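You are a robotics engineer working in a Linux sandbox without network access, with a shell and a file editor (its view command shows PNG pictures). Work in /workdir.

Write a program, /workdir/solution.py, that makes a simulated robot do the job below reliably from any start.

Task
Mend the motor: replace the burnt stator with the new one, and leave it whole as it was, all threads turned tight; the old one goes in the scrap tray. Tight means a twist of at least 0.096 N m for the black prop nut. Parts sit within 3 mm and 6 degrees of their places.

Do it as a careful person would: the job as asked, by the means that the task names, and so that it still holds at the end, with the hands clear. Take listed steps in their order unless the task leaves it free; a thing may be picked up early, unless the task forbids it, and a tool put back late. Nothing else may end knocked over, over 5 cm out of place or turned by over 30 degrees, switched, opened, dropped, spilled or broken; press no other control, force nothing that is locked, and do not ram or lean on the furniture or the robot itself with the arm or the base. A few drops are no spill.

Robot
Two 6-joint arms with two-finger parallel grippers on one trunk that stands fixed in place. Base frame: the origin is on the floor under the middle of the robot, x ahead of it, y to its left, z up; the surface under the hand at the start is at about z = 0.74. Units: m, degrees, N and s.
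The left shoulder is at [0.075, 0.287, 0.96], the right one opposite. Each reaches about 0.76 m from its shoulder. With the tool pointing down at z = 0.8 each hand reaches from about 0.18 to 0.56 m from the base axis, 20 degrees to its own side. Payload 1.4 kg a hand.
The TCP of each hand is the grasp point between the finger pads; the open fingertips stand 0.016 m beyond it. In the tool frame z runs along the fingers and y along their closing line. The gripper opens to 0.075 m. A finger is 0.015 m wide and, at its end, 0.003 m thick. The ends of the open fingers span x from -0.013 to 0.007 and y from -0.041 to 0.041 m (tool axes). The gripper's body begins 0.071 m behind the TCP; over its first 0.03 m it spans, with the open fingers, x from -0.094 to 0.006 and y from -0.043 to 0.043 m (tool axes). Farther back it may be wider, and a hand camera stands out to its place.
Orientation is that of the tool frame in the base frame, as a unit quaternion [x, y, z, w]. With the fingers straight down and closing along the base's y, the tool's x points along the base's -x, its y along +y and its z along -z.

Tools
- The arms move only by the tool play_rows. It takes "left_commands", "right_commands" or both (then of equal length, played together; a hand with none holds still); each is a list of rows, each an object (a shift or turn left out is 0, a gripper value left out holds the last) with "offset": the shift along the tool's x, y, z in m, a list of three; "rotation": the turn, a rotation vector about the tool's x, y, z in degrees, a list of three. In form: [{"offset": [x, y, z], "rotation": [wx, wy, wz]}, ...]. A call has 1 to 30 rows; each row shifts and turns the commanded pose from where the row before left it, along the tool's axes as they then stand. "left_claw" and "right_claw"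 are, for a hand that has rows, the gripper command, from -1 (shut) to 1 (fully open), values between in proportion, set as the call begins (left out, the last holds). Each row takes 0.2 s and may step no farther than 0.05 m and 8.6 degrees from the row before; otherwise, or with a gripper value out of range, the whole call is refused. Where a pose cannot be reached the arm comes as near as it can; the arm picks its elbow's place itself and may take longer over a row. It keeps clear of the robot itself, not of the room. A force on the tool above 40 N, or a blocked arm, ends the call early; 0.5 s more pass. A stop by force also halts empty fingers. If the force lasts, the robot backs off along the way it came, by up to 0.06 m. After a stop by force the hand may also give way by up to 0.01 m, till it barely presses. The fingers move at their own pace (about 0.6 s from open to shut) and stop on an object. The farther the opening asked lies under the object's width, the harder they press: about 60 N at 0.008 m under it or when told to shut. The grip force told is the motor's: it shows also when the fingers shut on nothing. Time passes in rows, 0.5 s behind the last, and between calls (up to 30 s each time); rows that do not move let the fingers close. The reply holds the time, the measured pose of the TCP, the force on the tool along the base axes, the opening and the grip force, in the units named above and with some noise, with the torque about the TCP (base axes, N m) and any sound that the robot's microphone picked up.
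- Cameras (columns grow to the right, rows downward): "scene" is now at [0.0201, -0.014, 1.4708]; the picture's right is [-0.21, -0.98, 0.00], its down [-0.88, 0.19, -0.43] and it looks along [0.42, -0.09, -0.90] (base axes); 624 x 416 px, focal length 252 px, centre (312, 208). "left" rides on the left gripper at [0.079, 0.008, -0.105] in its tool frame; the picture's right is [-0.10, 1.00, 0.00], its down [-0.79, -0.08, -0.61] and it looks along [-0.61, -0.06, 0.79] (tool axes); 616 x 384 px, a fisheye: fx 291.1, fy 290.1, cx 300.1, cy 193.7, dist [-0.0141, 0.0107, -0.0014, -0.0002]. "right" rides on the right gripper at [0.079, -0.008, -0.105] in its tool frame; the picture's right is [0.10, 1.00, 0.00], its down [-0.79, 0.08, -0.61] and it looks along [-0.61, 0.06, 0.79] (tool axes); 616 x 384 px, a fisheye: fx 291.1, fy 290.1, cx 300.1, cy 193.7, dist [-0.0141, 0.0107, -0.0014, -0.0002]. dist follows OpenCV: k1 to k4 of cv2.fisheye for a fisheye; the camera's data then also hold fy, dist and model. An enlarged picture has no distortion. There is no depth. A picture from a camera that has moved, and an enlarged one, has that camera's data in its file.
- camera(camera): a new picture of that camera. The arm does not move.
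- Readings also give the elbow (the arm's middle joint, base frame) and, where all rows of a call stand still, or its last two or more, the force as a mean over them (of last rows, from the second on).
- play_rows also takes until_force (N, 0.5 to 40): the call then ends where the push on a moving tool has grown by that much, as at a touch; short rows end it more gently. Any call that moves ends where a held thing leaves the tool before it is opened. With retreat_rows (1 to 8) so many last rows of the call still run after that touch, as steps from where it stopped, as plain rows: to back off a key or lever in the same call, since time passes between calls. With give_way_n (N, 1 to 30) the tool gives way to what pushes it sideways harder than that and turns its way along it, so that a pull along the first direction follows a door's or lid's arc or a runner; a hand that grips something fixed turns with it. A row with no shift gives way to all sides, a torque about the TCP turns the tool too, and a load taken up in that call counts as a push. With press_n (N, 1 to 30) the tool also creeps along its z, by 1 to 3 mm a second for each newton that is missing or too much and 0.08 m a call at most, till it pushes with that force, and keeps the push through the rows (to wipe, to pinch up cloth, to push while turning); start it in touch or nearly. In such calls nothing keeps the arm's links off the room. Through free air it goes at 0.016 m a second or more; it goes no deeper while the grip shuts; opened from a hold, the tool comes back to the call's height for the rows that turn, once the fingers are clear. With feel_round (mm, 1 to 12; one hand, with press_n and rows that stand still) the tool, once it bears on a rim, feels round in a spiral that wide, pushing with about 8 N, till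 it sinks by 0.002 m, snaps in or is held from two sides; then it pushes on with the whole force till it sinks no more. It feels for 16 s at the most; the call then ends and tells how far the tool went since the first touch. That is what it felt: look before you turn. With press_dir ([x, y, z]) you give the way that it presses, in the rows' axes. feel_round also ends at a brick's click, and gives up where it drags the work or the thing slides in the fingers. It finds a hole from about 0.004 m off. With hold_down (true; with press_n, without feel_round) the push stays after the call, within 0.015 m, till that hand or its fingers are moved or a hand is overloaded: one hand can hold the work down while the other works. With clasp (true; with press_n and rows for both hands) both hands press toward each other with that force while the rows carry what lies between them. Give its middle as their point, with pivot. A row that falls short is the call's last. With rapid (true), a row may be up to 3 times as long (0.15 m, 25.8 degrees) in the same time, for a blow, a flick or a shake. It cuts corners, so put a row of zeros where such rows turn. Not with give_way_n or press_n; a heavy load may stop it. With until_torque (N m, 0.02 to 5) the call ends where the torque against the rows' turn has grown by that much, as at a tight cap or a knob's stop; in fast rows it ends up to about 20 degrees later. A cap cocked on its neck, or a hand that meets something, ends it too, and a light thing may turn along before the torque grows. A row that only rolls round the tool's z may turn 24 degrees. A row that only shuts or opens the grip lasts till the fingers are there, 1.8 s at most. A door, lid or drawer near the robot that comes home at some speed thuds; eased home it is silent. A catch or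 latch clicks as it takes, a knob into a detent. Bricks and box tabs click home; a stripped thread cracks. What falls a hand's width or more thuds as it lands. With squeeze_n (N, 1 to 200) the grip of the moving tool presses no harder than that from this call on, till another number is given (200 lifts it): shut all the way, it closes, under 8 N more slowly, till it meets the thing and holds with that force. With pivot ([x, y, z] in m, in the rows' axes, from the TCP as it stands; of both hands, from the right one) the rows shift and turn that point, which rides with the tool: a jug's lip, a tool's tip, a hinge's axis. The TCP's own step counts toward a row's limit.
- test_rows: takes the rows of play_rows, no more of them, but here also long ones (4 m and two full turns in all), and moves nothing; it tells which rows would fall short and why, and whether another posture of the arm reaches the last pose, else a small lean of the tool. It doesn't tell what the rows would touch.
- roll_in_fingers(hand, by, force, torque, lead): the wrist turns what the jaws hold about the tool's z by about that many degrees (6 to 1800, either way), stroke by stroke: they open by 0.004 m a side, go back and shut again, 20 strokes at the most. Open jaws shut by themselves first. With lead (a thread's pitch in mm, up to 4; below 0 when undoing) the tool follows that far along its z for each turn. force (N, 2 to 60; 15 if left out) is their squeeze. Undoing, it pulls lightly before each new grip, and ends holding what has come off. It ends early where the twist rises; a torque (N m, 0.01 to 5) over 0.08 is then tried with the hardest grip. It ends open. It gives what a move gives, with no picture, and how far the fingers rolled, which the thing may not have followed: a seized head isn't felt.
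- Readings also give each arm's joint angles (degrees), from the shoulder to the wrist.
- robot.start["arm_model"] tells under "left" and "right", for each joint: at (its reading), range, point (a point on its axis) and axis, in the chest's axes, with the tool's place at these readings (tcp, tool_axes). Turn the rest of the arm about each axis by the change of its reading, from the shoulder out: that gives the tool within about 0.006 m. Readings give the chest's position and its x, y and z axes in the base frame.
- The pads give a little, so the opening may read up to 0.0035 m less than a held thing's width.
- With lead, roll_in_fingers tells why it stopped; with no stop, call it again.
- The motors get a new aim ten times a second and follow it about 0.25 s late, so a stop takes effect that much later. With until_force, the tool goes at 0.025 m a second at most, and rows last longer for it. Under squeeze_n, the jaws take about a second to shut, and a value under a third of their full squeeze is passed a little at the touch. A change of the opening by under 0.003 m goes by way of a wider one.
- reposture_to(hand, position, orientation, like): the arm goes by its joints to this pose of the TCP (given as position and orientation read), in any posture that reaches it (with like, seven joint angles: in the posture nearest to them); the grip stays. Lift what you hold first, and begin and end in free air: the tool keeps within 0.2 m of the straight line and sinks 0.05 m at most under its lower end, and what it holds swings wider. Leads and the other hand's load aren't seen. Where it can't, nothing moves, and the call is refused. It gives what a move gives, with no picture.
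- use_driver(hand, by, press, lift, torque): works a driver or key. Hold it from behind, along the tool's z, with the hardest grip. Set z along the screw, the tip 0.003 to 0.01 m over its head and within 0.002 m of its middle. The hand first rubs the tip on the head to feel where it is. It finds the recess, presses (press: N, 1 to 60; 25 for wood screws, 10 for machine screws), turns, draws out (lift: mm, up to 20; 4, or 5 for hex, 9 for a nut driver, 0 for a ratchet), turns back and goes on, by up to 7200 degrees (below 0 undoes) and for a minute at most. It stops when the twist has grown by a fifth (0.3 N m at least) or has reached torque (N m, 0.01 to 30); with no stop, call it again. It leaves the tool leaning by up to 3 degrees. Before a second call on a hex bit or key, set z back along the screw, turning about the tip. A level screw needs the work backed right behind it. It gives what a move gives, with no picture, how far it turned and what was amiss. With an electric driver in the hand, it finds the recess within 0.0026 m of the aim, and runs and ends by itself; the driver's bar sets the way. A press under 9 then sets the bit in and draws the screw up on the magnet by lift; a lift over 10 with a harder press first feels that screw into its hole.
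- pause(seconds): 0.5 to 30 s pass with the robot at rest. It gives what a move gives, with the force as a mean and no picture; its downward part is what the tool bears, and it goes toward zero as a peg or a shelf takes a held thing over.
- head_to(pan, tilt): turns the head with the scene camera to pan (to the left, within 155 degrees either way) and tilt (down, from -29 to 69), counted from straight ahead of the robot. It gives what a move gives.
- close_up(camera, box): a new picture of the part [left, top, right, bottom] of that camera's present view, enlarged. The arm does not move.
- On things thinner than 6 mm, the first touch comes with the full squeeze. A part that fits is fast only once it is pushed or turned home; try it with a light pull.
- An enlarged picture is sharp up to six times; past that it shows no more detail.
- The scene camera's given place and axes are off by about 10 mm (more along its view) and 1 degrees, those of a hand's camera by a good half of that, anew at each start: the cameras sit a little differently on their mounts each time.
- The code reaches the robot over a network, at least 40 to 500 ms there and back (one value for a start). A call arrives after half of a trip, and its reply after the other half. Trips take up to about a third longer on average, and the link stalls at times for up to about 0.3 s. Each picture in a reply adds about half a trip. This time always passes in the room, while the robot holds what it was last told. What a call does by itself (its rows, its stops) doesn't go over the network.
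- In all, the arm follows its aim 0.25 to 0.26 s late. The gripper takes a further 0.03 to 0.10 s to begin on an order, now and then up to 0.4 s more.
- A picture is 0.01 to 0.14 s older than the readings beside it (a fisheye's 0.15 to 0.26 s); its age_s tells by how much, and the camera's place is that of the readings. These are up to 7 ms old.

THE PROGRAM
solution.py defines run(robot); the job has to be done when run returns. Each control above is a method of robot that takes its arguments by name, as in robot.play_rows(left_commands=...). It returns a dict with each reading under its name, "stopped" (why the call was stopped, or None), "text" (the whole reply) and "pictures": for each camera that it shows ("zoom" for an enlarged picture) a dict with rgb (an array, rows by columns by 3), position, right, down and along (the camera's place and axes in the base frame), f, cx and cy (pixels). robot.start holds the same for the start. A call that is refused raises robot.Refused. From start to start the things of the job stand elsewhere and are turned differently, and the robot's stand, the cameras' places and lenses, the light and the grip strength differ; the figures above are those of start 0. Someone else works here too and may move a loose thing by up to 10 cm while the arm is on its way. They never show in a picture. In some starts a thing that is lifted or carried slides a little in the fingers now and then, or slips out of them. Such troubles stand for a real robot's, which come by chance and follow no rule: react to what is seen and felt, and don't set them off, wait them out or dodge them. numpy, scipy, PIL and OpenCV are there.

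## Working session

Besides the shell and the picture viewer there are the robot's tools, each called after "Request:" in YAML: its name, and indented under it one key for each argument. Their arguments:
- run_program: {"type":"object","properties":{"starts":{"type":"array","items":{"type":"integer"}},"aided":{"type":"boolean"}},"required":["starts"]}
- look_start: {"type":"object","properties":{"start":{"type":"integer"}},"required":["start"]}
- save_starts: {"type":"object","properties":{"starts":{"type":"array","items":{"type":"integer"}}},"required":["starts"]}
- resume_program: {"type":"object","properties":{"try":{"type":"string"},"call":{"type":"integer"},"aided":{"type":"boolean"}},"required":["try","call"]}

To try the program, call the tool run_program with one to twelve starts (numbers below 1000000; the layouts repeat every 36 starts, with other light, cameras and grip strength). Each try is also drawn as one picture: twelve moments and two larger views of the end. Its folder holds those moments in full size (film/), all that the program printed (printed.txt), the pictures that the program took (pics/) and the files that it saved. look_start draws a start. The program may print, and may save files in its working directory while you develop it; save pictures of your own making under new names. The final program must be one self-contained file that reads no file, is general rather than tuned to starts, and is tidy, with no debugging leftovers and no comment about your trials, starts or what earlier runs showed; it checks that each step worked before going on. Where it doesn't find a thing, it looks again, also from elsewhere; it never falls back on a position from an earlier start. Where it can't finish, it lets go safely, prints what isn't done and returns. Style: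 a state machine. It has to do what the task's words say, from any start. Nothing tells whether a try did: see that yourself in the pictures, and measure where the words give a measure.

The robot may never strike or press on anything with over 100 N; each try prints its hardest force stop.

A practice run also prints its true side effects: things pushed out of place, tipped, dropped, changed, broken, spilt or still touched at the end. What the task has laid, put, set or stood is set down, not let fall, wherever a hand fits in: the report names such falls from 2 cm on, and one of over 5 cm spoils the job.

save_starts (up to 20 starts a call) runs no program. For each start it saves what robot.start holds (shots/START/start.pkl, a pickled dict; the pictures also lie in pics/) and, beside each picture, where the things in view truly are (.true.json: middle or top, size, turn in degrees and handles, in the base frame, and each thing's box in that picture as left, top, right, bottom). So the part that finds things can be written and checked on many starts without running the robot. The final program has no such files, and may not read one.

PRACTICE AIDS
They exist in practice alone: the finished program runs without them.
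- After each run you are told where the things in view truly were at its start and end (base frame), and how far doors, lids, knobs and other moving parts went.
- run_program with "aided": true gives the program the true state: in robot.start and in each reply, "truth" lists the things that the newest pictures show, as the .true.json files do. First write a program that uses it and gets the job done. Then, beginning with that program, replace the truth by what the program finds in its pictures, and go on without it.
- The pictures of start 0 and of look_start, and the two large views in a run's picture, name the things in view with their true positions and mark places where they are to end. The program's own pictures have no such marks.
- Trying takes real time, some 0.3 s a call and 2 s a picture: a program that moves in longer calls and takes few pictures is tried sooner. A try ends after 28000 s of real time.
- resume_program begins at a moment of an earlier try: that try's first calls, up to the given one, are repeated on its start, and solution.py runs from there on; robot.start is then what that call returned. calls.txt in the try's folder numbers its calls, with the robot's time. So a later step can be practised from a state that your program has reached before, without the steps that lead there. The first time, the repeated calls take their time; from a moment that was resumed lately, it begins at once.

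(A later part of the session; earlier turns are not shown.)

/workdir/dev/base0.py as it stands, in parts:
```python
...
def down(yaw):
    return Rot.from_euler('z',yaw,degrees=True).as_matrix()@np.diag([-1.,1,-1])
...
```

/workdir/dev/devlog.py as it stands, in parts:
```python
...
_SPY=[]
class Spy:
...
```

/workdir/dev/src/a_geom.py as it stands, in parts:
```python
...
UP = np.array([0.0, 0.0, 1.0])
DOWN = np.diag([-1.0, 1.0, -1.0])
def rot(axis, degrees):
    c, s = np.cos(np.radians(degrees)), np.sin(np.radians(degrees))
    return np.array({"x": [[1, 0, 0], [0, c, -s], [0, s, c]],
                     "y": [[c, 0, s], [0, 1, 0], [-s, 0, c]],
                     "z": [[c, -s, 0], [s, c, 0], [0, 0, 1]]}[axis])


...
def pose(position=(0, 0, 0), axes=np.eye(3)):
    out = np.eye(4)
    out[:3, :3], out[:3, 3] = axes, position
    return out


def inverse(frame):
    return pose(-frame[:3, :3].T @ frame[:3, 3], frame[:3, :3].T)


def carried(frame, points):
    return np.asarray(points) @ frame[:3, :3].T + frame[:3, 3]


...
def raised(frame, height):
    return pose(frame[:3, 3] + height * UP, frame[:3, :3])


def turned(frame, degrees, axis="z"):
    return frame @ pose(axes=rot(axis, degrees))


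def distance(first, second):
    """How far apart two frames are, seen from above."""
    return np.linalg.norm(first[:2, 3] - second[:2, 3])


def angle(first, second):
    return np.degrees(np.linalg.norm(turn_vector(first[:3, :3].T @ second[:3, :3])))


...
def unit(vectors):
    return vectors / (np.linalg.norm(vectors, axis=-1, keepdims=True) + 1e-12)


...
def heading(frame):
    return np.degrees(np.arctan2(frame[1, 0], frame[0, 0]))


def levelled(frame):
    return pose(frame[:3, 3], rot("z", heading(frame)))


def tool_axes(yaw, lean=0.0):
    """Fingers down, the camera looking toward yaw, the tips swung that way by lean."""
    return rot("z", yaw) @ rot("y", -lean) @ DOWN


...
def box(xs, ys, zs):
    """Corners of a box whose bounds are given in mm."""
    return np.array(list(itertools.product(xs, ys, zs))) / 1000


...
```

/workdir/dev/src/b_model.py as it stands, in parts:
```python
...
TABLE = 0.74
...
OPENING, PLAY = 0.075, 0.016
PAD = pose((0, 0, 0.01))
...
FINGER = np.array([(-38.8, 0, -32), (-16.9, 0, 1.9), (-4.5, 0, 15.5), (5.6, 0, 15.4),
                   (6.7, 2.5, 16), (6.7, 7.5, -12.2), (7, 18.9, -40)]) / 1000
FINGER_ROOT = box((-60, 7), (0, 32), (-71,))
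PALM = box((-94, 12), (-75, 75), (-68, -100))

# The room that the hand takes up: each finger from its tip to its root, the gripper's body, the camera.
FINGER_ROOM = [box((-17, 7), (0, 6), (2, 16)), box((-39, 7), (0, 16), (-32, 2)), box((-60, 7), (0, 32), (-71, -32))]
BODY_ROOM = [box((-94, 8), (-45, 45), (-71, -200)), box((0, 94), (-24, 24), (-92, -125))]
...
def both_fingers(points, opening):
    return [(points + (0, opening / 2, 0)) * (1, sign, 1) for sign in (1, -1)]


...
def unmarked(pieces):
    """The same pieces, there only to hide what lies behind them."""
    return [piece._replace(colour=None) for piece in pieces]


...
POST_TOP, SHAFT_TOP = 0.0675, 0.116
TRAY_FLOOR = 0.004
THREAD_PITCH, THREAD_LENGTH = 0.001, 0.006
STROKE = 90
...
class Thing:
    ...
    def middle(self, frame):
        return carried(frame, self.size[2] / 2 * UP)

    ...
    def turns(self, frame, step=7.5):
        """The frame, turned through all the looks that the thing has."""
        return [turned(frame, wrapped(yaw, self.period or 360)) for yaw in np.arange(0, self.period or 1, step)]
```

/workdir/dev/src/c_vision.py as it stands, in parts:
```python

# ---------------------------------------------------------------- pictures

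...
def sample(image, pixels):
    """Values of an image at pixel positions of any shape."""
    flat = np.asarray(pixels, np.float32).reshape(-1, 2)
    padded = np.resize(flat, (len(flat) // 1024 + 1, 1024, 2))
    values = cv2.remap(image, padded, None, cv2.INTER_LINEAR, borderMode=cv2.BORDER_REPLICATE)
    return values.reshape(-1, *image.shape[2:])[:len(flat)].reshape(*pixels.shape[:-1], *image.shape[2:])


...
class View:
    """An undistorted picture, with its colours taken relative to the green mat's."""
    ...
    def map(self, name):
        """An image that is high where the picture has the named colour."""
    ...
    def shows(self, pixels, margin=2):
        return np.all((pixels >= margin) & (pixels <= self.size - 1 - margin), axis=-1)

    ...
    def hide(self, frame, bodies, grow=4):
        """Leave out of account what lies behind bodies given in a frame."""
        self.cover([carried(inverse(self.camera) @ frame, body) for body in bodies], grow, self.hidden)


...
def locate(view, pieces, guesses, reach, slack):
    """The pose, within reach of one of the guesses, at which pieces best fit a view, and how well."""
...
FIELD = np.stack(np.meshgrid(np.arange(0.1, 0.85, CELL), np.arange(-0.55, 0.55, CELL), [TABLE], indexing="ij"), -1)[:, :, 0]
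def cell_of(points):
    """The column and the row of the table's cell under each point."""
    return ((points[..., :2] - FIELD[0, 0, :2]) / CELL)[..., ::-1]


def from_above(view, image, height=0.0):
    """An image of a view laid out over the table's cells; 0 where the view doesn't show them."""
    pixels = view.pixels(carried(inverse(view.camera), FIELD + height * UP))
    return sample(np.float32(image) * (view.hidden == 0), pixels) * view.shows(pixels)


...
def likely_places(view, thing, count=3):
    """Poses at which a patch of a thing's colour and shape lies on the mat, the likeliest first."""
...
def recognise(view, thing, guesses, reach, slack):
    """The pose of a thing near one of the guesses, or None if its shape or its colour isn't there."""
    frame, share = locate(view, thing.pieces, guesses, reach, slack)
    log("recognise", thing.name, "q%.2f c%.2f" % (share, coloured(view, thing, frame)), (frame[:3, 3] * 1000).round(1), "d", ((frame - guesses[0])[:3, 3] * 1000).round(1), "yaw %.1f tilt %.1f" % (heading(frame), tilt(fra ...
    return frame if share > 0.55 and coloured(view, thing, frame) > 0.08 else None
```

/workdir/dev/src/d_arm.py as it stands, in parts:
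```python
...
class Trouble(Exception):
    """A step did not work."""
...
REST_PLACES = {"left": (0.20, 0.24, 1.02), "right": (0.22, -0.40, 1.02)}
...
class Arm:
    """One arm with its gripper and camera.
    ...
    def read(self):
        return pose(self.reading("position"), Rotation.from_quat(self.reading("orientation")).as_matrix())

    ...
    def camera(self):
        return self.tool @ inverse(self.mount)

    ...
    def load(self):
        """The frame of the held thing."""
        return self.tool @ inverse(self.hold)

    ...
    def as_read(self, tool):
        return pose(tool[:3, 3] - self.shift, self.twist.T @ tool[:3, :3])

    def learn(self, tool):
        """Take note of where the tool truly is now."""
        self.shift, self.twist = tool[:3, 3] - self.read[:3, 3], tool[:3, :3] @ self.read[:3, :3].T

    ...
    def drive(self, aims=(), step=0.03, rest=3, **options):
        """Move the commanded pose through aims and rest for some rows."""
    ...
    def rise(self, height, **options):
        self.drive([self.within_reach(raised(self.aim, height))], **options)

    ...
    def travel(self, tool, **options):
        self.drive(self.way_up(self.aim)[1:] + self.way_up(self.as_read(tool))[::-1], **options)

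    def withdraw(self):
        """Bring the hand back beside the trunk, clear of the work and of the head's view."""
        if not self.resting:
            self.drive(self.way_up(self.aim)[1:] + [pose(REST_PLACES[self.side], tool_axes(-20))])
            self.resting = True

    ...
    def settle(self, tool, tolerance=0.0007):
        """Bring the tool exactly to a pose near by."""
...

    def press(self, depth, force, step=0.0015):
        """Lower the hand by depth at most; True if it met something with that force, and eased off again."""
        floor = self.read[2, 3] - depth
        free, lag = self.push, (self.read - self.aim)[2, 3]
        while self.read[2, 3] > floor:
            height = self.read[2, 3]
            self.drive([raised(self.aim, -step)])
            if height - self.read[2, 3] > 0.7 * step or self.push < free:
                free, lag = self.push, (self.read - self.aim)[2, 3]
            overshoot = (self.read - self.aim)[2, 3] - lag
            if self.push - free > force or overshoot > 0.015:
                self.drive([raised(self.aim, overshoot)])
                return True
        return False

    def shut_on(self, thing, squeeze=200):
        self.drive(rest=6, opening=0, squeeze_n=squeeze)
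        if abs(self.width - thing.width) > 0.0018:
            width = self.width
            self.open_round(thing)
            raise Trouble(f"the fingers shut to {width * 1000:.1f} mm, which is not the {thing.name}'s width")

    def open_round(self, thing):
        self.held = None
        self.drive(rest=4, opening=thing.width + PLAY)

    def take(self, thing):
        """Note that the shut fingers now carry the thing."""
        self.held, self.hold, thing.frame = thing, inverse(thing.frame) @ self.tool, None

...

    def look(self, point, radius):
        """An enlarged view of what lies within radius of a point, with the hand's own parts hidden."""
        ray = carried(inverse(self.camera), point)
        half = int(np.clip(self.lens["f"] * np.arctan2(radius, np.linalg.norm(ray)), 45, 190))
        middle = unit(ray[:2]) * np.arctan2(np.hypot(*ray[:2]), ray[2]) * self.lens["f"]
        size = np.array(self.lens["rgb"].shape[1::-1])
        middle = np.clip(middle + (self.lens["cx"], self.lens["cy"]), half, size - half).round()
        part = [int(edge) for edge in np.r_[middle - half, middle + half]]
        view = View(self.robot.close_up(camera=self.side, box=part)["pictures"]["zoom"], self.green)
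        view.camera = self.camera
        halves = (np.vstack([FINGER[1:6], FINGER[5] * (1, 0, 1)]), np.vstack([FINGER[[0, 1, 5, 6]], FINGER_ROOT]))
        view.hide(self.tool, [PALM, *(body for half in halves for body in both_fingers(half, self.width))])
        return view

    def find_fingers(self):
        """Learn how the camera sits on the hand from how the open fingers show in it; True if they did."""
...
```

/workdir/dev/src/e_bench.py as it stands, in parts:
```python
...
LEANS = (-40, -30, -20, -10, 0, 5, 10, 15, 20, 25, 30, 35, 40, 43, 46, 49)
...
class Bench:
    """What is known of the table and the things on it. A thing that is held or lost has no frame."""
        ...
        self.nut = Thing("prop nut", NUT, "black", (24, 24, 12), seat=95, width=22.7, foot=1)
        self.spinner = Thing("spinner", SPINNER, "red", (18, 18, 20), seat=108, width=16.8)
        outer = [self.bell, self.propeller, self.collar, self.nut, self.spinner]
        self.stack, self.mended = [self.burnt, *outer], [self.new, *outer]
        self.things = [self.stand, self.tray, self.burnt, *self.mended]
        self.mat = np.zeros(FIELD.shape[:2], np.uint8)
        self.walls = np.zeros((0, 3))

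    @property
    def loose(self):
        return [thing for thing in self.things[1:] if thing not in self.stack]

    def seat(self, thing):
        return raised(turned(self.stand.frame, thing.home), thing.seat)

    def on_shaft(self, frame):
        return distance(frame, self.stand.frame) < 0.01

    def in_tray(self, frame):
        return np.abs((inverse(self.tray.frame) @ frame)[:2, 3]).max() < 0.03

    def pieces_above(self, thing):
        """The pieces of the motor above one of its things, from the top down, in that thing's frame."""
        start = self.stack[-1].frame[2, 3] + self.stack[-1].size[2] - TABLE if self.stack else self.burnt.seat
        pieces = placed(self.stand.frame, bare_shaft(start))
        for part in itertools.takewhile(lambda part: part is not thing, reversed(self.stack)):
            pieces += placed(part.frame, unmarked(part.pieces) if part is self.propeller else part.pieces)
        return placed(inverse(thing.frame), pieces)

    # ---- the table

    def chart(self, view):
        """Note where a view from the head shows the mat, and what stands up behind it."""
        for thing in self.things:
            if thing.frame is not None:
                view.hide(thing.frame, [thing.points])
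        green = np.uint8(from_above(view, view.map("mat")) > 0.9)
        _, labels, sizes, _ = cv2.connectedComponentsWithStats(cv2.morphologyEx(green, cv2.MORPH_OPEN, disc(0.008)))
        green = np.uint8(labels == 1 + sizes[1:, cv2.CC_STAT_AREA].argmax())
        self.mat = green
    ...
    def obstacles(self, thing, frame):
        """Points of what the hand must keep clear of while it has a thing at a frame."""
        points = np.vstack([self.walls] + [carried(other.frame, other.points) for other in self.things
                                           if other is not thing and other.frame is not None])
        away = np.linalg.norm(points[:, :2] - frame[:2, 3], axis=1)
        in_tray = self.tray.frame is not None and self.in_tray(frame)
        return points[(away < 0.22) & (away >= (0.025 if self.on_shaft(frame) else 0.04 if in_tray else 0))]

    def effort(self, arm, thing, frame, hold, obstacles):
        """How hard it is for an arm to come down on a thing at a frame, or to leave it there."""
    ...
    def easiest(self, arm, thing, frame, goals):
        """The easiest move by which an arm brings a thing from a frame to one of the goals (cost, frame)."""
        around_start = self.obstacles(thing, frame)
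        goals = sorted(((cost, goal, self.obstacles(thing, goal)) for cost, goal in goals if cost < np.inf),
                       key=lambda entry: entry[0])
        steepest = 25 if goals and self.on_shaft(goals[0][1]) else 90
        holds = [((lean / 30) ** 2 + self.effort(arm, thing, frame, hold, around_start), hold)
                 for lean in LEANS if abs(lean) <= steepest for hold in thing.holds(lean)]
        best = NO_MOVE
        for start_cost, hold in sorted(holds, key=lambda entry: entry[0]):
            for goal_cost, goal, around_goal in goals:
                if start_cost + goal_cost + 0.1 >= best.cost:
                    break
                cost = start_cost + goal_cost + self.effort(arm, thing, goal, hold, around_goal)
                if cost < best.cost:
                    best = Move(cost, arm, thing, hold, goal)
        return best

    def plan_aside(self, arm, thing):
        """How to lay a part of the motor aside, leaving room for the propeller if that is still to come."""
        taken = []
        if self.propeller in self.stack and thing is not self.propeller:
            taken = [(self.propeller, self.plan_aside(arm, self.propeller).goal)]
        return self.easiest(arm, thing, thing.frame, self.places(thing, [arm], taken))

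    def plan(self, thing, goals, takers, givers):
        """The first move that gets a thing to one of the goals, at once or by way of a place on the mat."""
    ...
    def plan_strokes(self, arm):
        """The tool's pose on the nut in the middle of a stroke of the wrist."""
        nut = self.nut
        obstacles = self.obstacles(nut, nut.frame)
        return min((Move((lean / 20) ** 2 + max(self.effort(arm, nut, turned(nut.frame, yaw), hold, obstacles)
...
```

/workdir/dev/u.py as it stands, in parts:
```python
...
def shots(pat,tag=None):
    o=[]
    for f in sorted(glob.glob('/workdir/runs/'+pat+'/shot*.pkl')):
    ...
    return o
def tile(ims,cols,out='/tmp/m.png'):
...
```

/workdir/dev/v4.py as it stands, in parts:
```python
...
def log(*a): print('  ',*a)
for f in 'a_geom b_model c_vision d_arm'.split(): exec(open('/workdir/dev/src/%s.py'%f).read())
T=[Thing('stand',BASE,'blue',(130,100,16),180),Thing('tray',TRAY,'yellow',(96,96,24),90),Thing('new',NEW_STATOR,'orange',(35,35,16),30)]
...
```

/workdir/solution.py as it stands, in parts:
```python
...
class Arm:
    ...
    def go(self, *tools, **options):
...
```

```bash
cd /workdir/dev; cat > src/f_job.py <<'EOF'


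# ---------------------------------------------------------------- the job

# How far a guessed pose may be off: along its x, y and z in m, and about them in radians.
FROM_HEAD = (0.02, 0.02, 1e-4, 1e-3, 1e-3, 0.1)
FROM_HAND = (0.015, 0.015, 0.01, 0.04, 0.04, 0.1)
IN_FINGERS = (0.002, 0.002, 0.002, 0.03, 0.03, 0.08)
ON_SHAFT = (4e-4, 4e-4, 0.005, 0.005, 0.005, 0.1)

# The nut counts as tight from 0.096 N m; it is turned to well over that, as the readings are rough.
NUT_TORQUE = 0.25
NUT_SQUEEZE = 35
MOST_STROKES = round(1.6 * THREAD_LENGTH / THREAD_PITCH * 360 / STROKE)
FEELING_STEPS = 0.0013 * np.array([(0, 0, 0), (0, 0, 0), (1, 0, 0), (-1, 0, 0), (0, 1, 0), (0, -1, 0)])
MOST_TROUBLES = 14


class Job:
    """The state machine. Each state is a method that returns the next one, or None at the end."""

    def __init__(self, robot):
        self.robot, self.bench = robot, Bench()
        readings = dict(robot.start)
        self.arms = [Arm(robot, readings, side) for side in ("right", "left")]
        self.head = View(robot.start["pictures"]["scene"])
        self.main = self.move = None
        self.tight = False

    def run(self):
        state, troubles = self.survey, 0
        while state:
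            log("STATE", state.__name__, self.move and self.move.thing.name, "cpu %.0f" % time.process_time())  #DEV
            try:
                state = state()
            except (Trouble, self.robot.Refused) as trouble:
                print(f"{state.__name__}: {trouble}")
                log("TROUBLE", trouble)  #DEV
                troubles += 1
                if troubles >= DEV_TROUBLES: return  #DEV
                state = None if state == self.give_up else self.recover if troubles < MOST_TROUBLES else self.give_up

    @property
    def scrapped(self):
        burnt, tray = self.bench.burnt, self.bench.tray
        return burnt.frame is not None and tray.frame is not None and self.bench.in_tray(burnt.frame)

    # ---- looking

    def head_view(self):
        """An enlarged view of the table from the head, with the arms out of the way."""
        for arm in self.arms:
            arm.withdraw()
        corners = self.head.pixels(carried(inverse(self.head.camera), box((180, 800), (-400, 350), (1000 * TABLE,))))
        part = np.clip([corners.min(axis=0), corners.max(axis=0)], 0, self.head.size).astype(int).ravel().tolist()
        view = View(self.robot.close_up(camera="scene", box=part)["pictures"]["zoom"])
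        for arm in self.arms:
            view.hide(arm.read, [np.vstack([PALM, *both_fingers(FINGER, OPENING)]), WRIST, *BODY_ROOM], 20)
        return view

    def search(self, view, slack):
        """Look in a view for the loose things whose place isn't known."""
        for thing in self.bench.things:
            if thing.frame is not None:
                view.hide(thing.frame, [piece.body for piece in thing.pieces])
        for thing in self.bench.loose:
            if thing.frame is None:
                thing.frame = find(view, thing, slack)
                if thing.frame is not None:
                    view.hide(thing.frame, [piece.body for piece in thing.pieces])

    def lookout(self, arm, swing=0, lean=None):
        """A tool pose high over the table from which the hand's camera faces the stand, or turns from it."""
        way = (self.bench.stand.frame - arm.shoulder)[:2, 3]
        short = max(np.linalg.norm(way) - 0.34, 0.11)
        lean = np.degrees(np.arctan2(short + 0.08, 0.27)) - 37 if lean is None else lean
        return pose((*(self.bench.stand.frame[:2, 3] - short * unit(way)), TABLE + 0.2),
                    tool_axes(np.degrees(np.arctan2(way[1], way[0])) + swing, lean))

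    def bring_out(self, arm):
        """Make room for an arm, and at its first use learn where its fingers truly are."""
        for other in self.arms:
            if other is not arm:
                other.withdraw()
        if arm.calibrated:
            return
        arm.travel(self.lookout(arm), opening=OPENING)
        arm.green = arm.look(self.bench.stand.frame[:3, 3], 0.2).green
        for swing in (30, -30, None):
            if arm.find_fingers():
                break
            if swing is None:
                raise Trouble(f"the {arm.side} fingers don't show clearly in their camera")
            arm.travel(self.lookout(arm, swing))
        arm.travel(self.lookout(arm))
        self.sight(arm, 0.07)
        arm.calibrated = True

    def sight(self, arm, reach=0.02):
        """Learn where the tool truly is from how the stand shows in its camera."""
        stand = self.bench.stand
        view = arm.look(carried(stand.frame, 0.05 * UP), 0.085)
        above = self.bench.pieces_above(stand)
        frame, share = locate(view, unmarked(above) + stand.pieces, [stand.frame], reach, FROM_HAND)
        first = share  #DEV
        frame, share = locate(view, above + stand.pieces, [frame], 0.001, FROM_HAND)
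        log("sight q%.2f %.2f" % (first, share), "moved", ((stand.frame @ inverse(frame) @ arm.tool - arm.tool)[:3, 3] * 1000).round(1), "turn %.1f" % angle(frame, stand.frame), "twist %.1f" % angle(pose(axes=arm.twist), np.eye(4))); show(view, "sight")  #DEV
        if share < 0.6 or angle(frame, stand.frame) > 12:
            raise Trouble("the stand doesn't show where it was")
        arm.learn(stand.frame @ inverse(frame) @ arm.tool)
        view.camera = arm.camera
        return view

    def inspect(self, view, thing, guesses):
        """The frame of a part on the shaft as a view shows it, or None."""
        view.hide(thing.frame, [piece.body for piece in self.bench.pieces_above(thing)], 2)
        frame = recognise(view, thing, guesses, 0.003, ON_SHAFT)
        return None if frame is None else pose((*self.bench.stand.frame[:2, 3], frame[2, 3]), rot("z", heading(frame)))

    def see(self, arm, thing):
        """Bring a thing's frame up to date with the hand's camera."""
        guesses = thing.turns(thing.frame) if thing.is_round else [thing.frame]
        if thing in self.bench.stack:
            frame = self.inspect(self.sight(arm), thing, guesses)
            thing.frame = thing.frame if frame is None else frame
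        else:
            view = arm.look(thing.middle(thing.frame), min(thing.size[0] * 0.7, 0.06) + 0.022)
            frame = recognise(view, thing, guesses, 0.02, FROM_HAND)
            thing.frame = None if frame is None else levelled(frame)
        if frame is None:
            raise Trouble(f"the {thing.name} doesn't show where it was")

    def check_grip(self, arm):
        """Learn how the held thing sits in the fingers."""
        thing = arm.held
        view = arm.look(thing.middle(arm.load), thing.size[1] / 2 + 0.014, with_load=True)
        frame = recognise(view, thing, [arm.load], 0.005, IN_FINGERS)
        if frame is None:
            raise Trouble(f"the {thing.name} doesn't sit in the fingers as it was taken")
        arm.hold = inverse(frame) @ arm.tool
        log("hold", ((arm.hold @ PAD)[:3, 3] * 1000).round(1), Rotation.from_matrix(arm.hold[:3, :3] @ DOWN).as_euler("ZYX", True).round(1))  #DEV

    def check_bare(self, arm, goal):
        """Make sure that nothing lies where the held thing is to go."""
        view = arm.look(goal[:3, 3], arm.held.size[0] / 2 + 0.02)
        pixels = view.pixels(carried(inverse(view.camera) @ goal, arm.held.points * (1, 1, 0)))
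        pixels = pixels[view.shows(pixels) & (sample(view.hidden, pixels) == 0)]
        log("bare", len(pixels), (sample(view.map("mat"), pixels) < 0.5).sum())  #DEV
        if (sample(view.map("mat"), pixels) < 0.5).sum() > 0.15 * len(pixels):
            self.bench.mat[np.linalg.norm((FIELD - goal[:3, 3])[..., :2], axis=2) < 0.03] = 0
            raise Trouble(f"the place meant for the {arm.held.name} isn't bare")

    # ---- steps that several states share

    def begin(self, move, thing):
        if move.cost == np.inf:
            raise Trouble(f"no way was found to move the {thing.name}")
        self.move = move
        log("MOVE", thing.name, move.arm.side, "cost %.2f" % move.cost, "lean %.0f" % -Rotation.from_matrix(move.hold[:3, :3] @ DOWN).as_euler("ZYX", True)[1], "yaws", [round(heading(turned(f @ move.hold, 180))) for f in (thing.frame, move.goal) if f is not None], "goal", move.goal[:3, 3], round(heading(move.goal)))  #DEV
        self.bring_out(move.arm)

    def reach_for(self):
        """Bring the open fingers round the thing of the present move, looking again on the way down."""
        _, arm, thing, hold, _ = self.move
        arm.travel(raised(thing.frame @ hold, thing.size[2] + 0.03), opening=thing.width + PLAY)
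        for height in (thing.size[2] + 0.003, 0.002, 0):
            self.see(arm, thing)
            arm.settle(raised(thing.frame @ hold, height))

    def stroke(self, count, way, **options):
        """Grip the nut and turn it by one stroke: off the thread if way is 1, onto it if way is -1."""
        _, arm, nut, hold, _ = self.move
        arm.drive([arm.as_read(turned(nut.frame, -way * STROKE / 2) @ hold)])
        if count % 4 == 0:
            self.see(arm, nut)
        arm.settle(turned(nut.frame, -way * STROKE / 2) @ hold, 0.001)
        arm.shut_on(nut, NUT_SQUEEZE)
        nut.frame = raised(nut.frame, way * THREAD_PITCH * STROKE / 360)
        return arm.drive([arm.as_read(raised(turned(nut.frame, way * STROKE / 2), way * 0.001) @ hold)], **options)

    def standoff(self, thing):
        """How far a part on the shaft stands above its seat."""
        return thing.frame[2, 3] - TABLE - thing.seat

    # ---- states

    def survey(self):
        """Find the stand, the loose things and the free part of the mat from the head."""
        bench = self.bench
        view = self.head_view()
        if self.main is None:
            for pan in (20, -35, None):
                bench.stand.frame = find(view, bench.stand, FROM_HEAD)
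                if bench.stand.frame is not None:
                    break
                if pan is None:
                    raise Trouble("the motor stand wasn't found")
                self.robot.head_to(pan=pan, tilt=60)
                self.head = View(self.robot.camera(camera="scene")["pictures"]["scene"])
                view = self.head_view()
            for part in bench.stack:
                part.frame = bench.seat(part)
            self.main = min(self.arms, key=lambda arm: distance(arm.shoulder, bench.stand.frame))
        self.search(view, FROM_HEAD)
        bench.chart(view)
        self.bring_out(self.main)
        return self.choose

    def look_around(self):
        """Look with the hands' cameras for what the head doesn't see."""
        for arm in sorted(self.arms, key=lambda arm: arm is not self.main):
            self.bring_out(arm)
            for swing, lean in ((0, -15), (50, 5), (0, 15), (-50, 5)):
                arm.travel(self.lookout(arm, swing, lean), opening=0)
                self.search(arm.look(carried(arm.camera, UP), 1), FROM_HAND)
                if not self.bench.missing:
                    return self.choose
        raise Trouble(f"the {self.bench.missing[0].name} wasn't found")

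    def choose(self):
        """Plan the next move from how the things now stand."""
        bench, main = self.bench, self.main
        if bench.missing:
            return self.look_around
        top = bench.stack[-1] if bench.stack else None
        if top is bench.nut and not self.tight:
            self.begin(bench.plan_strokes(main), top)
            return self.loosen if bench.burnt in bench.stack else self.tighten
        if bench.burnt in bench.stack and top is not bench.burnt:
            thing, move = top, bench.plan_aside(main, top)
        elif not self.scrapped:
            thing = bench.burnt
            move = bench.plan(thing, bench.tray_places(), [main] if thing is top else self.arms, self.arms)
        elif bench.stack != bench.mended:
            thing = bench.mended[len(bench.stack)]
            move = bench.plan(thing, bench.seats(thing), self.arms, [main])
        else:
            return self.check
        known = move.arm and move.arm.calibrated
        self.begin(move, thing)
        return self.pick_up if known else self.choose

    def pick_up(self):
        """Take a thing off the shaft or off the table."""
        _, arm, thing, _, goal = self.move
        self.reach_for()
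        arm.shut_on(thing)
        if thing in self.bench.stack:
            tool = arm.tool
            if arm.probe(0.004, 14):
                arm.open_round(thing)
                raise Trouble(f"the {thing.name} doesn't come off")
            self.bench.unstack()
            thing.frame = arm.tool @ inverse(tool) @ thing.frame
            arm.take(thing)
            arm.rise(TABLE + SHAFT_TOP + 0.012 - arm.load[2, 3], step=0.005)
        else:
            arm.take(thing)
            arm.rise(0.025, step=0.008)
        self.check_grip(arm)
        return self.put_on if self.bench.on_shaft(goal) else self.lay_down

    def lay_down(self):
        """Set the held thing down on the mat or in the tray."""
        _, arm, thing, _, goal = self.move
        tray = self.bench.tray
        arm.travel(raised(goal, 0.07) @ arm.hold)
        if tray.frame is not None and self.bench.in_tray(goal):
            within = inverse(tray.frame) @ goal
            self.see(arm, tray)
            goal = tray.frame @ within
        else:
            self.check_bare(arm, goal)
        arm.settle(raised(goal, 0.03) @ arm.hold, 0.002)
        self.check_grip(arm)
        arm.settle(raised(goal, 0.012) @ arm.hold, 0.002)
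        if not arm.probe(-0.026, 4):
            raise Trouble(f"nothing was felt under the {thing.name}")
        thing.frame = levelled(arm.load)
        arm.open_round(thing)
        arm.rise(thing.size[2] + 0.015, step=0.008)
        self.see(arm, thing)
        return self.choose

    def put_on(self):
        """Thread the held part onto the shaft and seat it."""
        _, arm, thing, _, seat = self.move
        arm.travel(raised(seat, SHAFT_TOP + 0.015 - thing.seat) @ arm.hold)
        for gate in thing.gates:
            for step in FEELING_STEPS:
                for height in (0.008, 0.003):
                    self.check_grip(arm)
                    self.sight(arm)
                    arm.settle(pose(step) @ raised(seat, gate + height - thing.seat) @ arm.hold, 0.0004)
                dev_truth()  #DEV
                if not arm.probe(-0.007, 4, step=0.001):
                    break
                log("MISS")  #DEV
                arm.rise(0.012, step=0.005)
            else:
                raise Trouble(f"the {thing.name} doesn't go onto the shaft")
        rest = raised(seat, THREAD_LENGTH if thing is self.bench.nut else 0)
        arm.rise(min(rest[2, 3] + 0.004 - arm.load[2, 3], 0), step=0.003)
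        arm.probe(-0.01, 12 if thing is self.bench.spinner else 5)
        if abs(arm.load[2, 3] - rest[2, 3]) > 0.003:
            raise Trouble(f"the {thing.name} stopped {(arm.load - rest)[2, 3] * 1000:.1f} mm above its seat")
        thing.frame = rest
        self.bench.stack.append(thing)
        arm.open_round(thing)
        arm.rise(thing.size[2] + 0.015, step=0.008)
        self.see(arm, thing)
        return self.choose

    def loosen(self):
        """Turn the nut off its thread, and keep hold of it once a light pull lifts it."""
        _, arm, nut, hold, _ = self.move
        self.reach_for()
        for count in range(MOST_STROKES):
            self.stroke(count, 1)
            if self.standoff(nut) > THREAD_LENGTH - 0.002 and not arm.probe(0.004, 10):
                self.bench.unstack()
                nut.frame = arm.tool @ inverse(hold)
                arm.take(nut)
                arm.rise(TABLE + SHAFT_TOP + 0.012 - arm.load[2, 3], step=0.005, opening=0, squeeze_n=200)
                self.check_grip(arm)
                self.begin(self.bench.plan_aside(arm, nut), nut)
                return self.lay_down
            arm.open_round(nut)
        raise Trouble("the nut doesn't come off its thread")

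    def tighten(self):
        """Turn the nut down till it resists with the wanted twist on its seat."""
        _, arm, nut, _, _ = self.move
        self.reach_for()
        for count in range(MOST_STROKES):
            resisted = self.stroke(count, -1, until_torque=NUT_TORQUE)
            arm.open_round(nut)
            if resisted:
                self.see(arm, nut)
                if self.standoff(nut) < 0.0015:
                    self.tight = True
                    return self.choose
        raise Trouble("the nut doesn't get tight")

    def check(self):
        """Look the finished work over."""
        for arm in self.arms:
            arm.withdraw()
        print("The motor is mended.")

    def recover(self):
        """After a trouble, lay down what is held, or else look at the table anew."""
        for arm in self.arms:
            if arm.held:
                self.begin(self.bench.plan_aside(arm, arm.held), arm.held)
                return self.lay_down
        return self.survey

    def give_up(self):
        print("Not done")


def run(robot):
    robot = Spy(robot)  #DEV
    Job(robot).run()
EOF
python3 - <<'EOF'
def sub(f,a,b):
    f='/workdir/dev/src/'+f; s=open(f).read(); assert s.count(a)==1,(f,a,s.count(a)); open(f,'w').write(s.replace(a,b))
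sub('b_model.py','PALM = box((-94, 12), (-75, 75), (-68, -100))\n','PALM = box((-94, 12), (-75, 75), (-68, -100))\nWRIST = box((-94, 60), (-60, 60), (-100, -290))\n')
open('/workdir/dev/src/c_vision.py','a').write('''

def find(view, thing, slack):
    """The pose of a thing that may lie anywhere on the mat, or None."""
    for guess in likely_places(view, thing):
        frame = recognise(view, thing, thing.turns(guess) if thing.is_round else [guess], 0.012, slack)
        if frame is not None:
            return levelled(frame)
    return None
''')
s=open('/workdir/dev/src/d_arm.py').read()
a=s.index('    def press(');b=s.index('    def shut_on')
s=s[:a]+'''    def probe(self, way, force, step=0.0015):
        """Creep up by way, or down if it is negative; True if the hand was held back by that force and eased off."""
        sign, start = np.sign(way), self.read[2, 3]
        free, lag = self.push, (self.read - self.aim)[2, 3]
        while sign * (self.read[2, 3] - start) < abs(way):
            height = self.read[2, 3]
            self.drive([raised(self.aim, sign * step)])
            if sign * (self.read[2, 3] - height) > 0.7 * step or sign * (self.push - free) > 0:
                free, lag = self.push, (self.read - self.aim)[2, 3]
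            overshoot = (self.read - self.aim)[2, 3] - lag
            if sign * (free - self.push) > force or abs(overshoot) > 0.015:
                self.drive([raised(self.aim, overshoot)])
                return True
        return False

'''+s[b:]
open('/workdir/dev/src/d_arm.py','w').write(s)
sub('d_arm.py','''    def look(self, point, radius):
        """An enlarged view of what lies within radius of a point, with the hand's own parts hidden."""''','''    def look(self, point, radius, with_load=False):
        """An enlarged view of what lies within radius of a point, with the hand and its load hidden."""''')
sub('d_arm.py','''both_fingers(half, self.width))])
''','''both_fingers(half, self.width))])
        if self.held and not with_load:
            view.hide(self.load, [piece.body for piece in self.held.pieces], 6)
''')
sub('e_bench.py','''    def seat(self, thing):
        return raised(turned(self.stand.frame, thing.home), thing.seat)
''','''    @property
    def missing(self):
        return [thing for thing in self.things if thing.frame is None]

    def unstack(self):
        """Note that the top part has come off the shaft, and how it was turned on the old motor."""
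        thing = self.stack[-1]
        if self.burnt in self.stack:
            thing.home = heading(inverse(self.stand.frame) @ thing.frame)
            self.new.home = self.burnt.home
        self.stack.pop()

    def seat(self, thing):
        return raised(turned(self.stand.frame, thing.home), thing.seat)

    def seats(self, thing):
        """A part's seat as it was and, at a cost, the turns of it that look the same."""
        return [(0 if yaw == 0 or thing is self.new else 1, turned(self.seat(thing), yaw))
                for yaw in range(0, 360, thing.period or 30)]

    def tray_places(self):
        return [(10 * np.linalg.norm(spot), self.tray.frame @ pose(spot + TRAY_FLOOR * UP, rot("z", yaw)))
                for spot in box((-8, 0, 8), (-8, 0, 8), (0,)) for yaw in range(0, 360, 15)]
''')
sub('e_bench.py','''        around_start = self.obstacles(thing, frame)
        goals = sorted(((cost, goal, self.obstacles(thing, goal)) for cost, goal in goals if cost < np.inf),
                       key=lambda entry: entry[0])
        steepest = 25 if goals and self.on_shaft(goals[0][1]) else 90
        holds = [((lean / 30) ** 2 + self.effort(arm, thing, frame, hold, around_start), hold)
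                 for lean in LEANS if abs(lean) <= steepest for hold in thing.holds(lean)]
''','''        goals = sorted(((cost, goal, self.obstacles(thing, goal)) for cost, goal in goals if cost < np.inf),
                       key=lambda entry: entry[0])
        if arm.held is thing:
            holds = [(0, arm.hold)]
        else:
            around_start = self.obstacles(thing, frame)
            steepest = 25 if goals and self.on_shaft(goals[0][1]) else 90
            holds = [((lean / 30) ** 2 + self.effort(arm, thing, frame, hold, around_start), hold)
                     for lean in LEANS if abs(lean) <= steepest for hold in thing.holds(lean)]
''')
EOF
cat >> devlog.py <<'EOF'
def dev_truth():
    s=_SPY[0]
    if s.truth: s.camera(camera='scene')
DEV_TROUBLES=1
EOF
cat > mk.sh <<'EOF'
cd /workdir/dev; cat src/a_geom.py devlog.py src/b_model.py src/c_vision.py src/d_arm.py src/e_bench.py src/f_job.py > ../solution.py
[ -n "$1" ] && echo "$1" >> ../solution.py
python3 -c "import ast;ast.parse(open('/workdir/solution.py').read())"
EOF
sh mk.sh
cat > p1.py <<'EOF'
from u import *
import time,os
os.chdir('/tmp')
exec(open('/workdir/solution.py').read())
def log(*a): pass
def show(*a): pass
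dump=show
ims=[]
def desc(m,t):
    if m.arm is None: return t.name+' NONE'
    return '%s %s c%.1f l%.0f y%s'%(t.name[:5],m.arm.side[0],m.cost,-Rotation.from_matrix(m.hold[:3,:3]@DOWN).as_euler('ZYX',True)[1],[round(heading(turned(f@m.hold,180))) for f in (t.frame,m.goal)])
for s in shots('006_*','map'):
    n=int(s['file'].split('start')[1].split('/')[0])
    class R: start=pickle.load(open('/workdir/shots/%d/start.pkl'%n,'rb'))
    J=Job(R);b=J.bench;v=View(s);t0=time.time()
    for arm in J.arms: v.hide(pose(REST_PLACES[arm.side],tool_axes(-20)),[np.vstack([PALM,*both_fingers(FINGER,OPENING)]),WRIST,*BODY_ROOM],20)
    b.stand.frame=find(v,b.stand,FROM_HEAD)
    for p in b.stack: p.frame=b.seat(p)
    main=min(J.arms,key=lambda a:distance(a.shoulder,b.stand.frame))
    J.search(v,FROM_HEAD);b.chart(v)
    print(n,'missing',[t.name for t in b.missing],'%.1f'%(time.time()-t0))
    if b.new.frame is None: b.new.frame=pose({10:(.187,-.264,.74),25:(.369,.311,.74)}[n])
    im=np.dstack([from_above(View(s),s['rgb'][...,k]) for k in range(3)]);im[b.mat==0]*=.6;im=np.ascontiguousarray(im.astype('u1'))
    for c in cell_of(b.walls).round().astype(int): im[c[1],c[0]]=(255,0,255)
    def put(t,m,col):
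        t.frame=m.goal;cv2.polylines(im,[cv2.convexHull(np.int32(cell_of(carried(m.goal,t.points)).round()))],True,col)
    o=[]
    while len(b.stack)>1:
        t=b.stack[-1]
        if t is b.nut: o.append(desc(b.plan_strokes(main),t))
        m=b.plan_aside(main,t);o.append(desc(m,t));b.unstack();put(t,m,(255,0,0))
    while not J.scrapped:
        m=b.plan(b.burnt,b.tray_places(),[main] if b.stack else J.arms,J.arms);o.append(desc(m,b.burnt));b.stack=[];put(b.burnt,m,(0,0,0))
    while b.stack!=b.mended:
        t=b.mended[len(b.stack)];m=b.plan(t,b.seats(t),J.arms,[main]);o.append(desc(m,t))
        if m.arm is None: break
        put(t,m,(0,0,255))
        if b.on_shaft(m.goal): b.stack.append(t)
    print('  ',' | '.join(o),'%.1f'%(time.time()-t0))
    ims.append(cv2.resize(im[::-1,::-1][30:,50:-20],None,fx=1.3,fy=1.3))
tile(ims,4)
EOF
rm -f /tmp/m.png; python3 p1.py
```

```text
0 missing [] 2.9
   spinn r c0.3 l-0 y[43, 45] | prop  r c0.1 l-0 y[43, 43] | prop  r c0.7 l-0 y[43, -75] | colla r c1.3 l-10 y[73, 90] | prope r c0.7 l-0 y[73, 40] | bell r c0.7 l-0 y[43, 60] | burnt r c10.3 l5 y[43, 105] | burnt l c7.4 l15 y[-75, 1] | new s r c0.3 l15 y[45, -17] | bell r c0.0 l-0 y[60, 43] | prope r c0.0 l-0 y[40, 73] | colla r c0.9 l-10 y[90, 73] | prop  r c0.4 l-10 y[-75, 43] | spinn r c0.0 l-0 y[45, 43] 81.0
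10 missing ['new stator'] 2.9
   spinn r c0.3 l-0 y[19, 15] | prop  r c0.1 l-0 y[19, 19] | prop  r c0.3 l-0 y[19, -45] | colla r c0.5 l5 y[4, 0] | prope r c0.3 l-0 y[4, -20] | bell r c0.5 l-0 y[19, 45] | burnt r c7.3 l15 y[34, 2] | new s r c4.7 l-30 y[0, 120] | new s r c0.2 l-0 y[90, -26] | bell r c0.1 l-0 y[45, 19] | prope r c0.1 l-0 y[-20, 4] | colla r c0.1 l5 y[0, 4] | prop  r c0.0 l-0 y[0, 64] | spinn r c0.0 l-0 y[30, 34] 50.7
12 missing [] 2.2
   spinn l c0.5 l10 y[-33, 30] | prop  l c0.3 l5 y[-63, -63] | prop  l c0.6 l10 y[-33, 0] | colla l c0.8 l5 y[42, 45] | prope l c0.6 l5 y[42, -90] | bell l c0.9 l10 y[-33, -60] | burnt l c7.5 l20 y[-48, -1] | new s l c10.6 l49 y[-8, -75] | new s l c0.2 l10 y[-75, -78] | bell l c0.1 l10 y[-45, -18] | prope l c0.2 l5 y[-90, 42] | colla l c0.5 l5 y[45, 42] | prop  l c0.1 l10 y[0, -33] | spinn l c0.2 l10 y[30, -33] 32.0
15 missing [] 2.3
   spinn r c0.5 l-0 y[13, 15] | prop  r c0.1 l-0 y[13, 13] | prop  r c0.5 l-0 y[13, 45] | colla r c0.6 l-0 y[73, 0] | prope r c0.4 l-0 y[73, 80] | bell r c0.4 l-0 y[13, -15] | burnt r c9.3 l40 y[13, 1] | new s r c0.1 l5 y[23, -47] | bell r c0.0 l-0 y[0, 28] | prope r c0.2 l-0 y[80, 73] | colla r c0.2 l-0 y[0, 73] | prop  r c0.1 l5 y[45, 13] | spinn r c0.1 l-0 y[60, 58] 21.9
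17 missing [] 2.1
   spinn r c0.4 l10 y[9, -15] | prop  r c0.3 l10 y[9, 9] | prop  r c0.5 l10 y[9, -60] | colla r c0.5 l10 y[-6, -45] | prope r c0.3 l10 y[-6, -10] | bell r c0.5 l10 y[9, -30] | burnt r c8.6 l30 y[24, -9] | new s r c0.2 l10 y[30, -36] | bell r c0.2 l10 y[15, 54] | prope r c0.1 l10 y[-10, -6] | colla r c0.2 l10 y[-30, 9] | prop  r c0.2 l10 y[-15, 54] | spinn r c0.2 l10 y[30, 54] 25.7
22 missing [] 2.5
   spinn r c0.5 l15 y[24, 45] | prop  r c0.6 l10 y[24, 24] | prop  r c0.7 l15 y[24, 0] | colla r c0.8 l15 y[69, 30] | prope r c0.7 l15 y[69, 100] | bell r c0.8 l15 y[24, 0] | burnt r c11.8 l15 y[39, 120] | burnt l c8.6 l25 y[-150, 1] | new s r c0.3 l15 y[53, -21] | bell r c0.3 l15 y[30, 54] | prope r c0.4 l15 y[100, 69] | colla r c0.4 l15 y[45, 84] | prop  r c0.3 l15 y[45, 69] | spinn r c0.3 l15 y[45, 24] 44.3
25 missing ['new stator'] 2.9
   spinn l c0.5 l-0 y[-59, 30] | prop  l c0.3 l5 y[-74, -74] | prop  l c0.7 l-0 y[-59, -120] | colla l c0.7 l-0 y[-74, -105] | prope l c0.3 l-0 y[-74, -80] | bell l c0.5 l5 y[-59, -75] | burnt l c7.3 l10 y[-74, -95] | new s l c0.0 l-0 y[0, -74] | bell l c0.1 l5 y[-75, -59] | prope l c0.1 l-0 y[-80, -74] | colla l c0.1 l-0 y[-105, -74] | prop  l c0.2 l5 y[-90, -29] | spinn l c0.1 l-0 y[30, -59] 55.0Traceback (most recent call last):
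  File "/workdir/dev/p1.py", line 18, in <module>
    for p in b.stack: p.frame=b.seat(p)
                              ~~~~~~^^^
  File "<string>", line 844, in seat
  File "<string>", line 53, in turned
ValueError: matmul: Input operand 0 does not have enough dimensions (has 0, gufunc core with signature (n?,k),(k,m?)->(n?,m?) requires 1)
```

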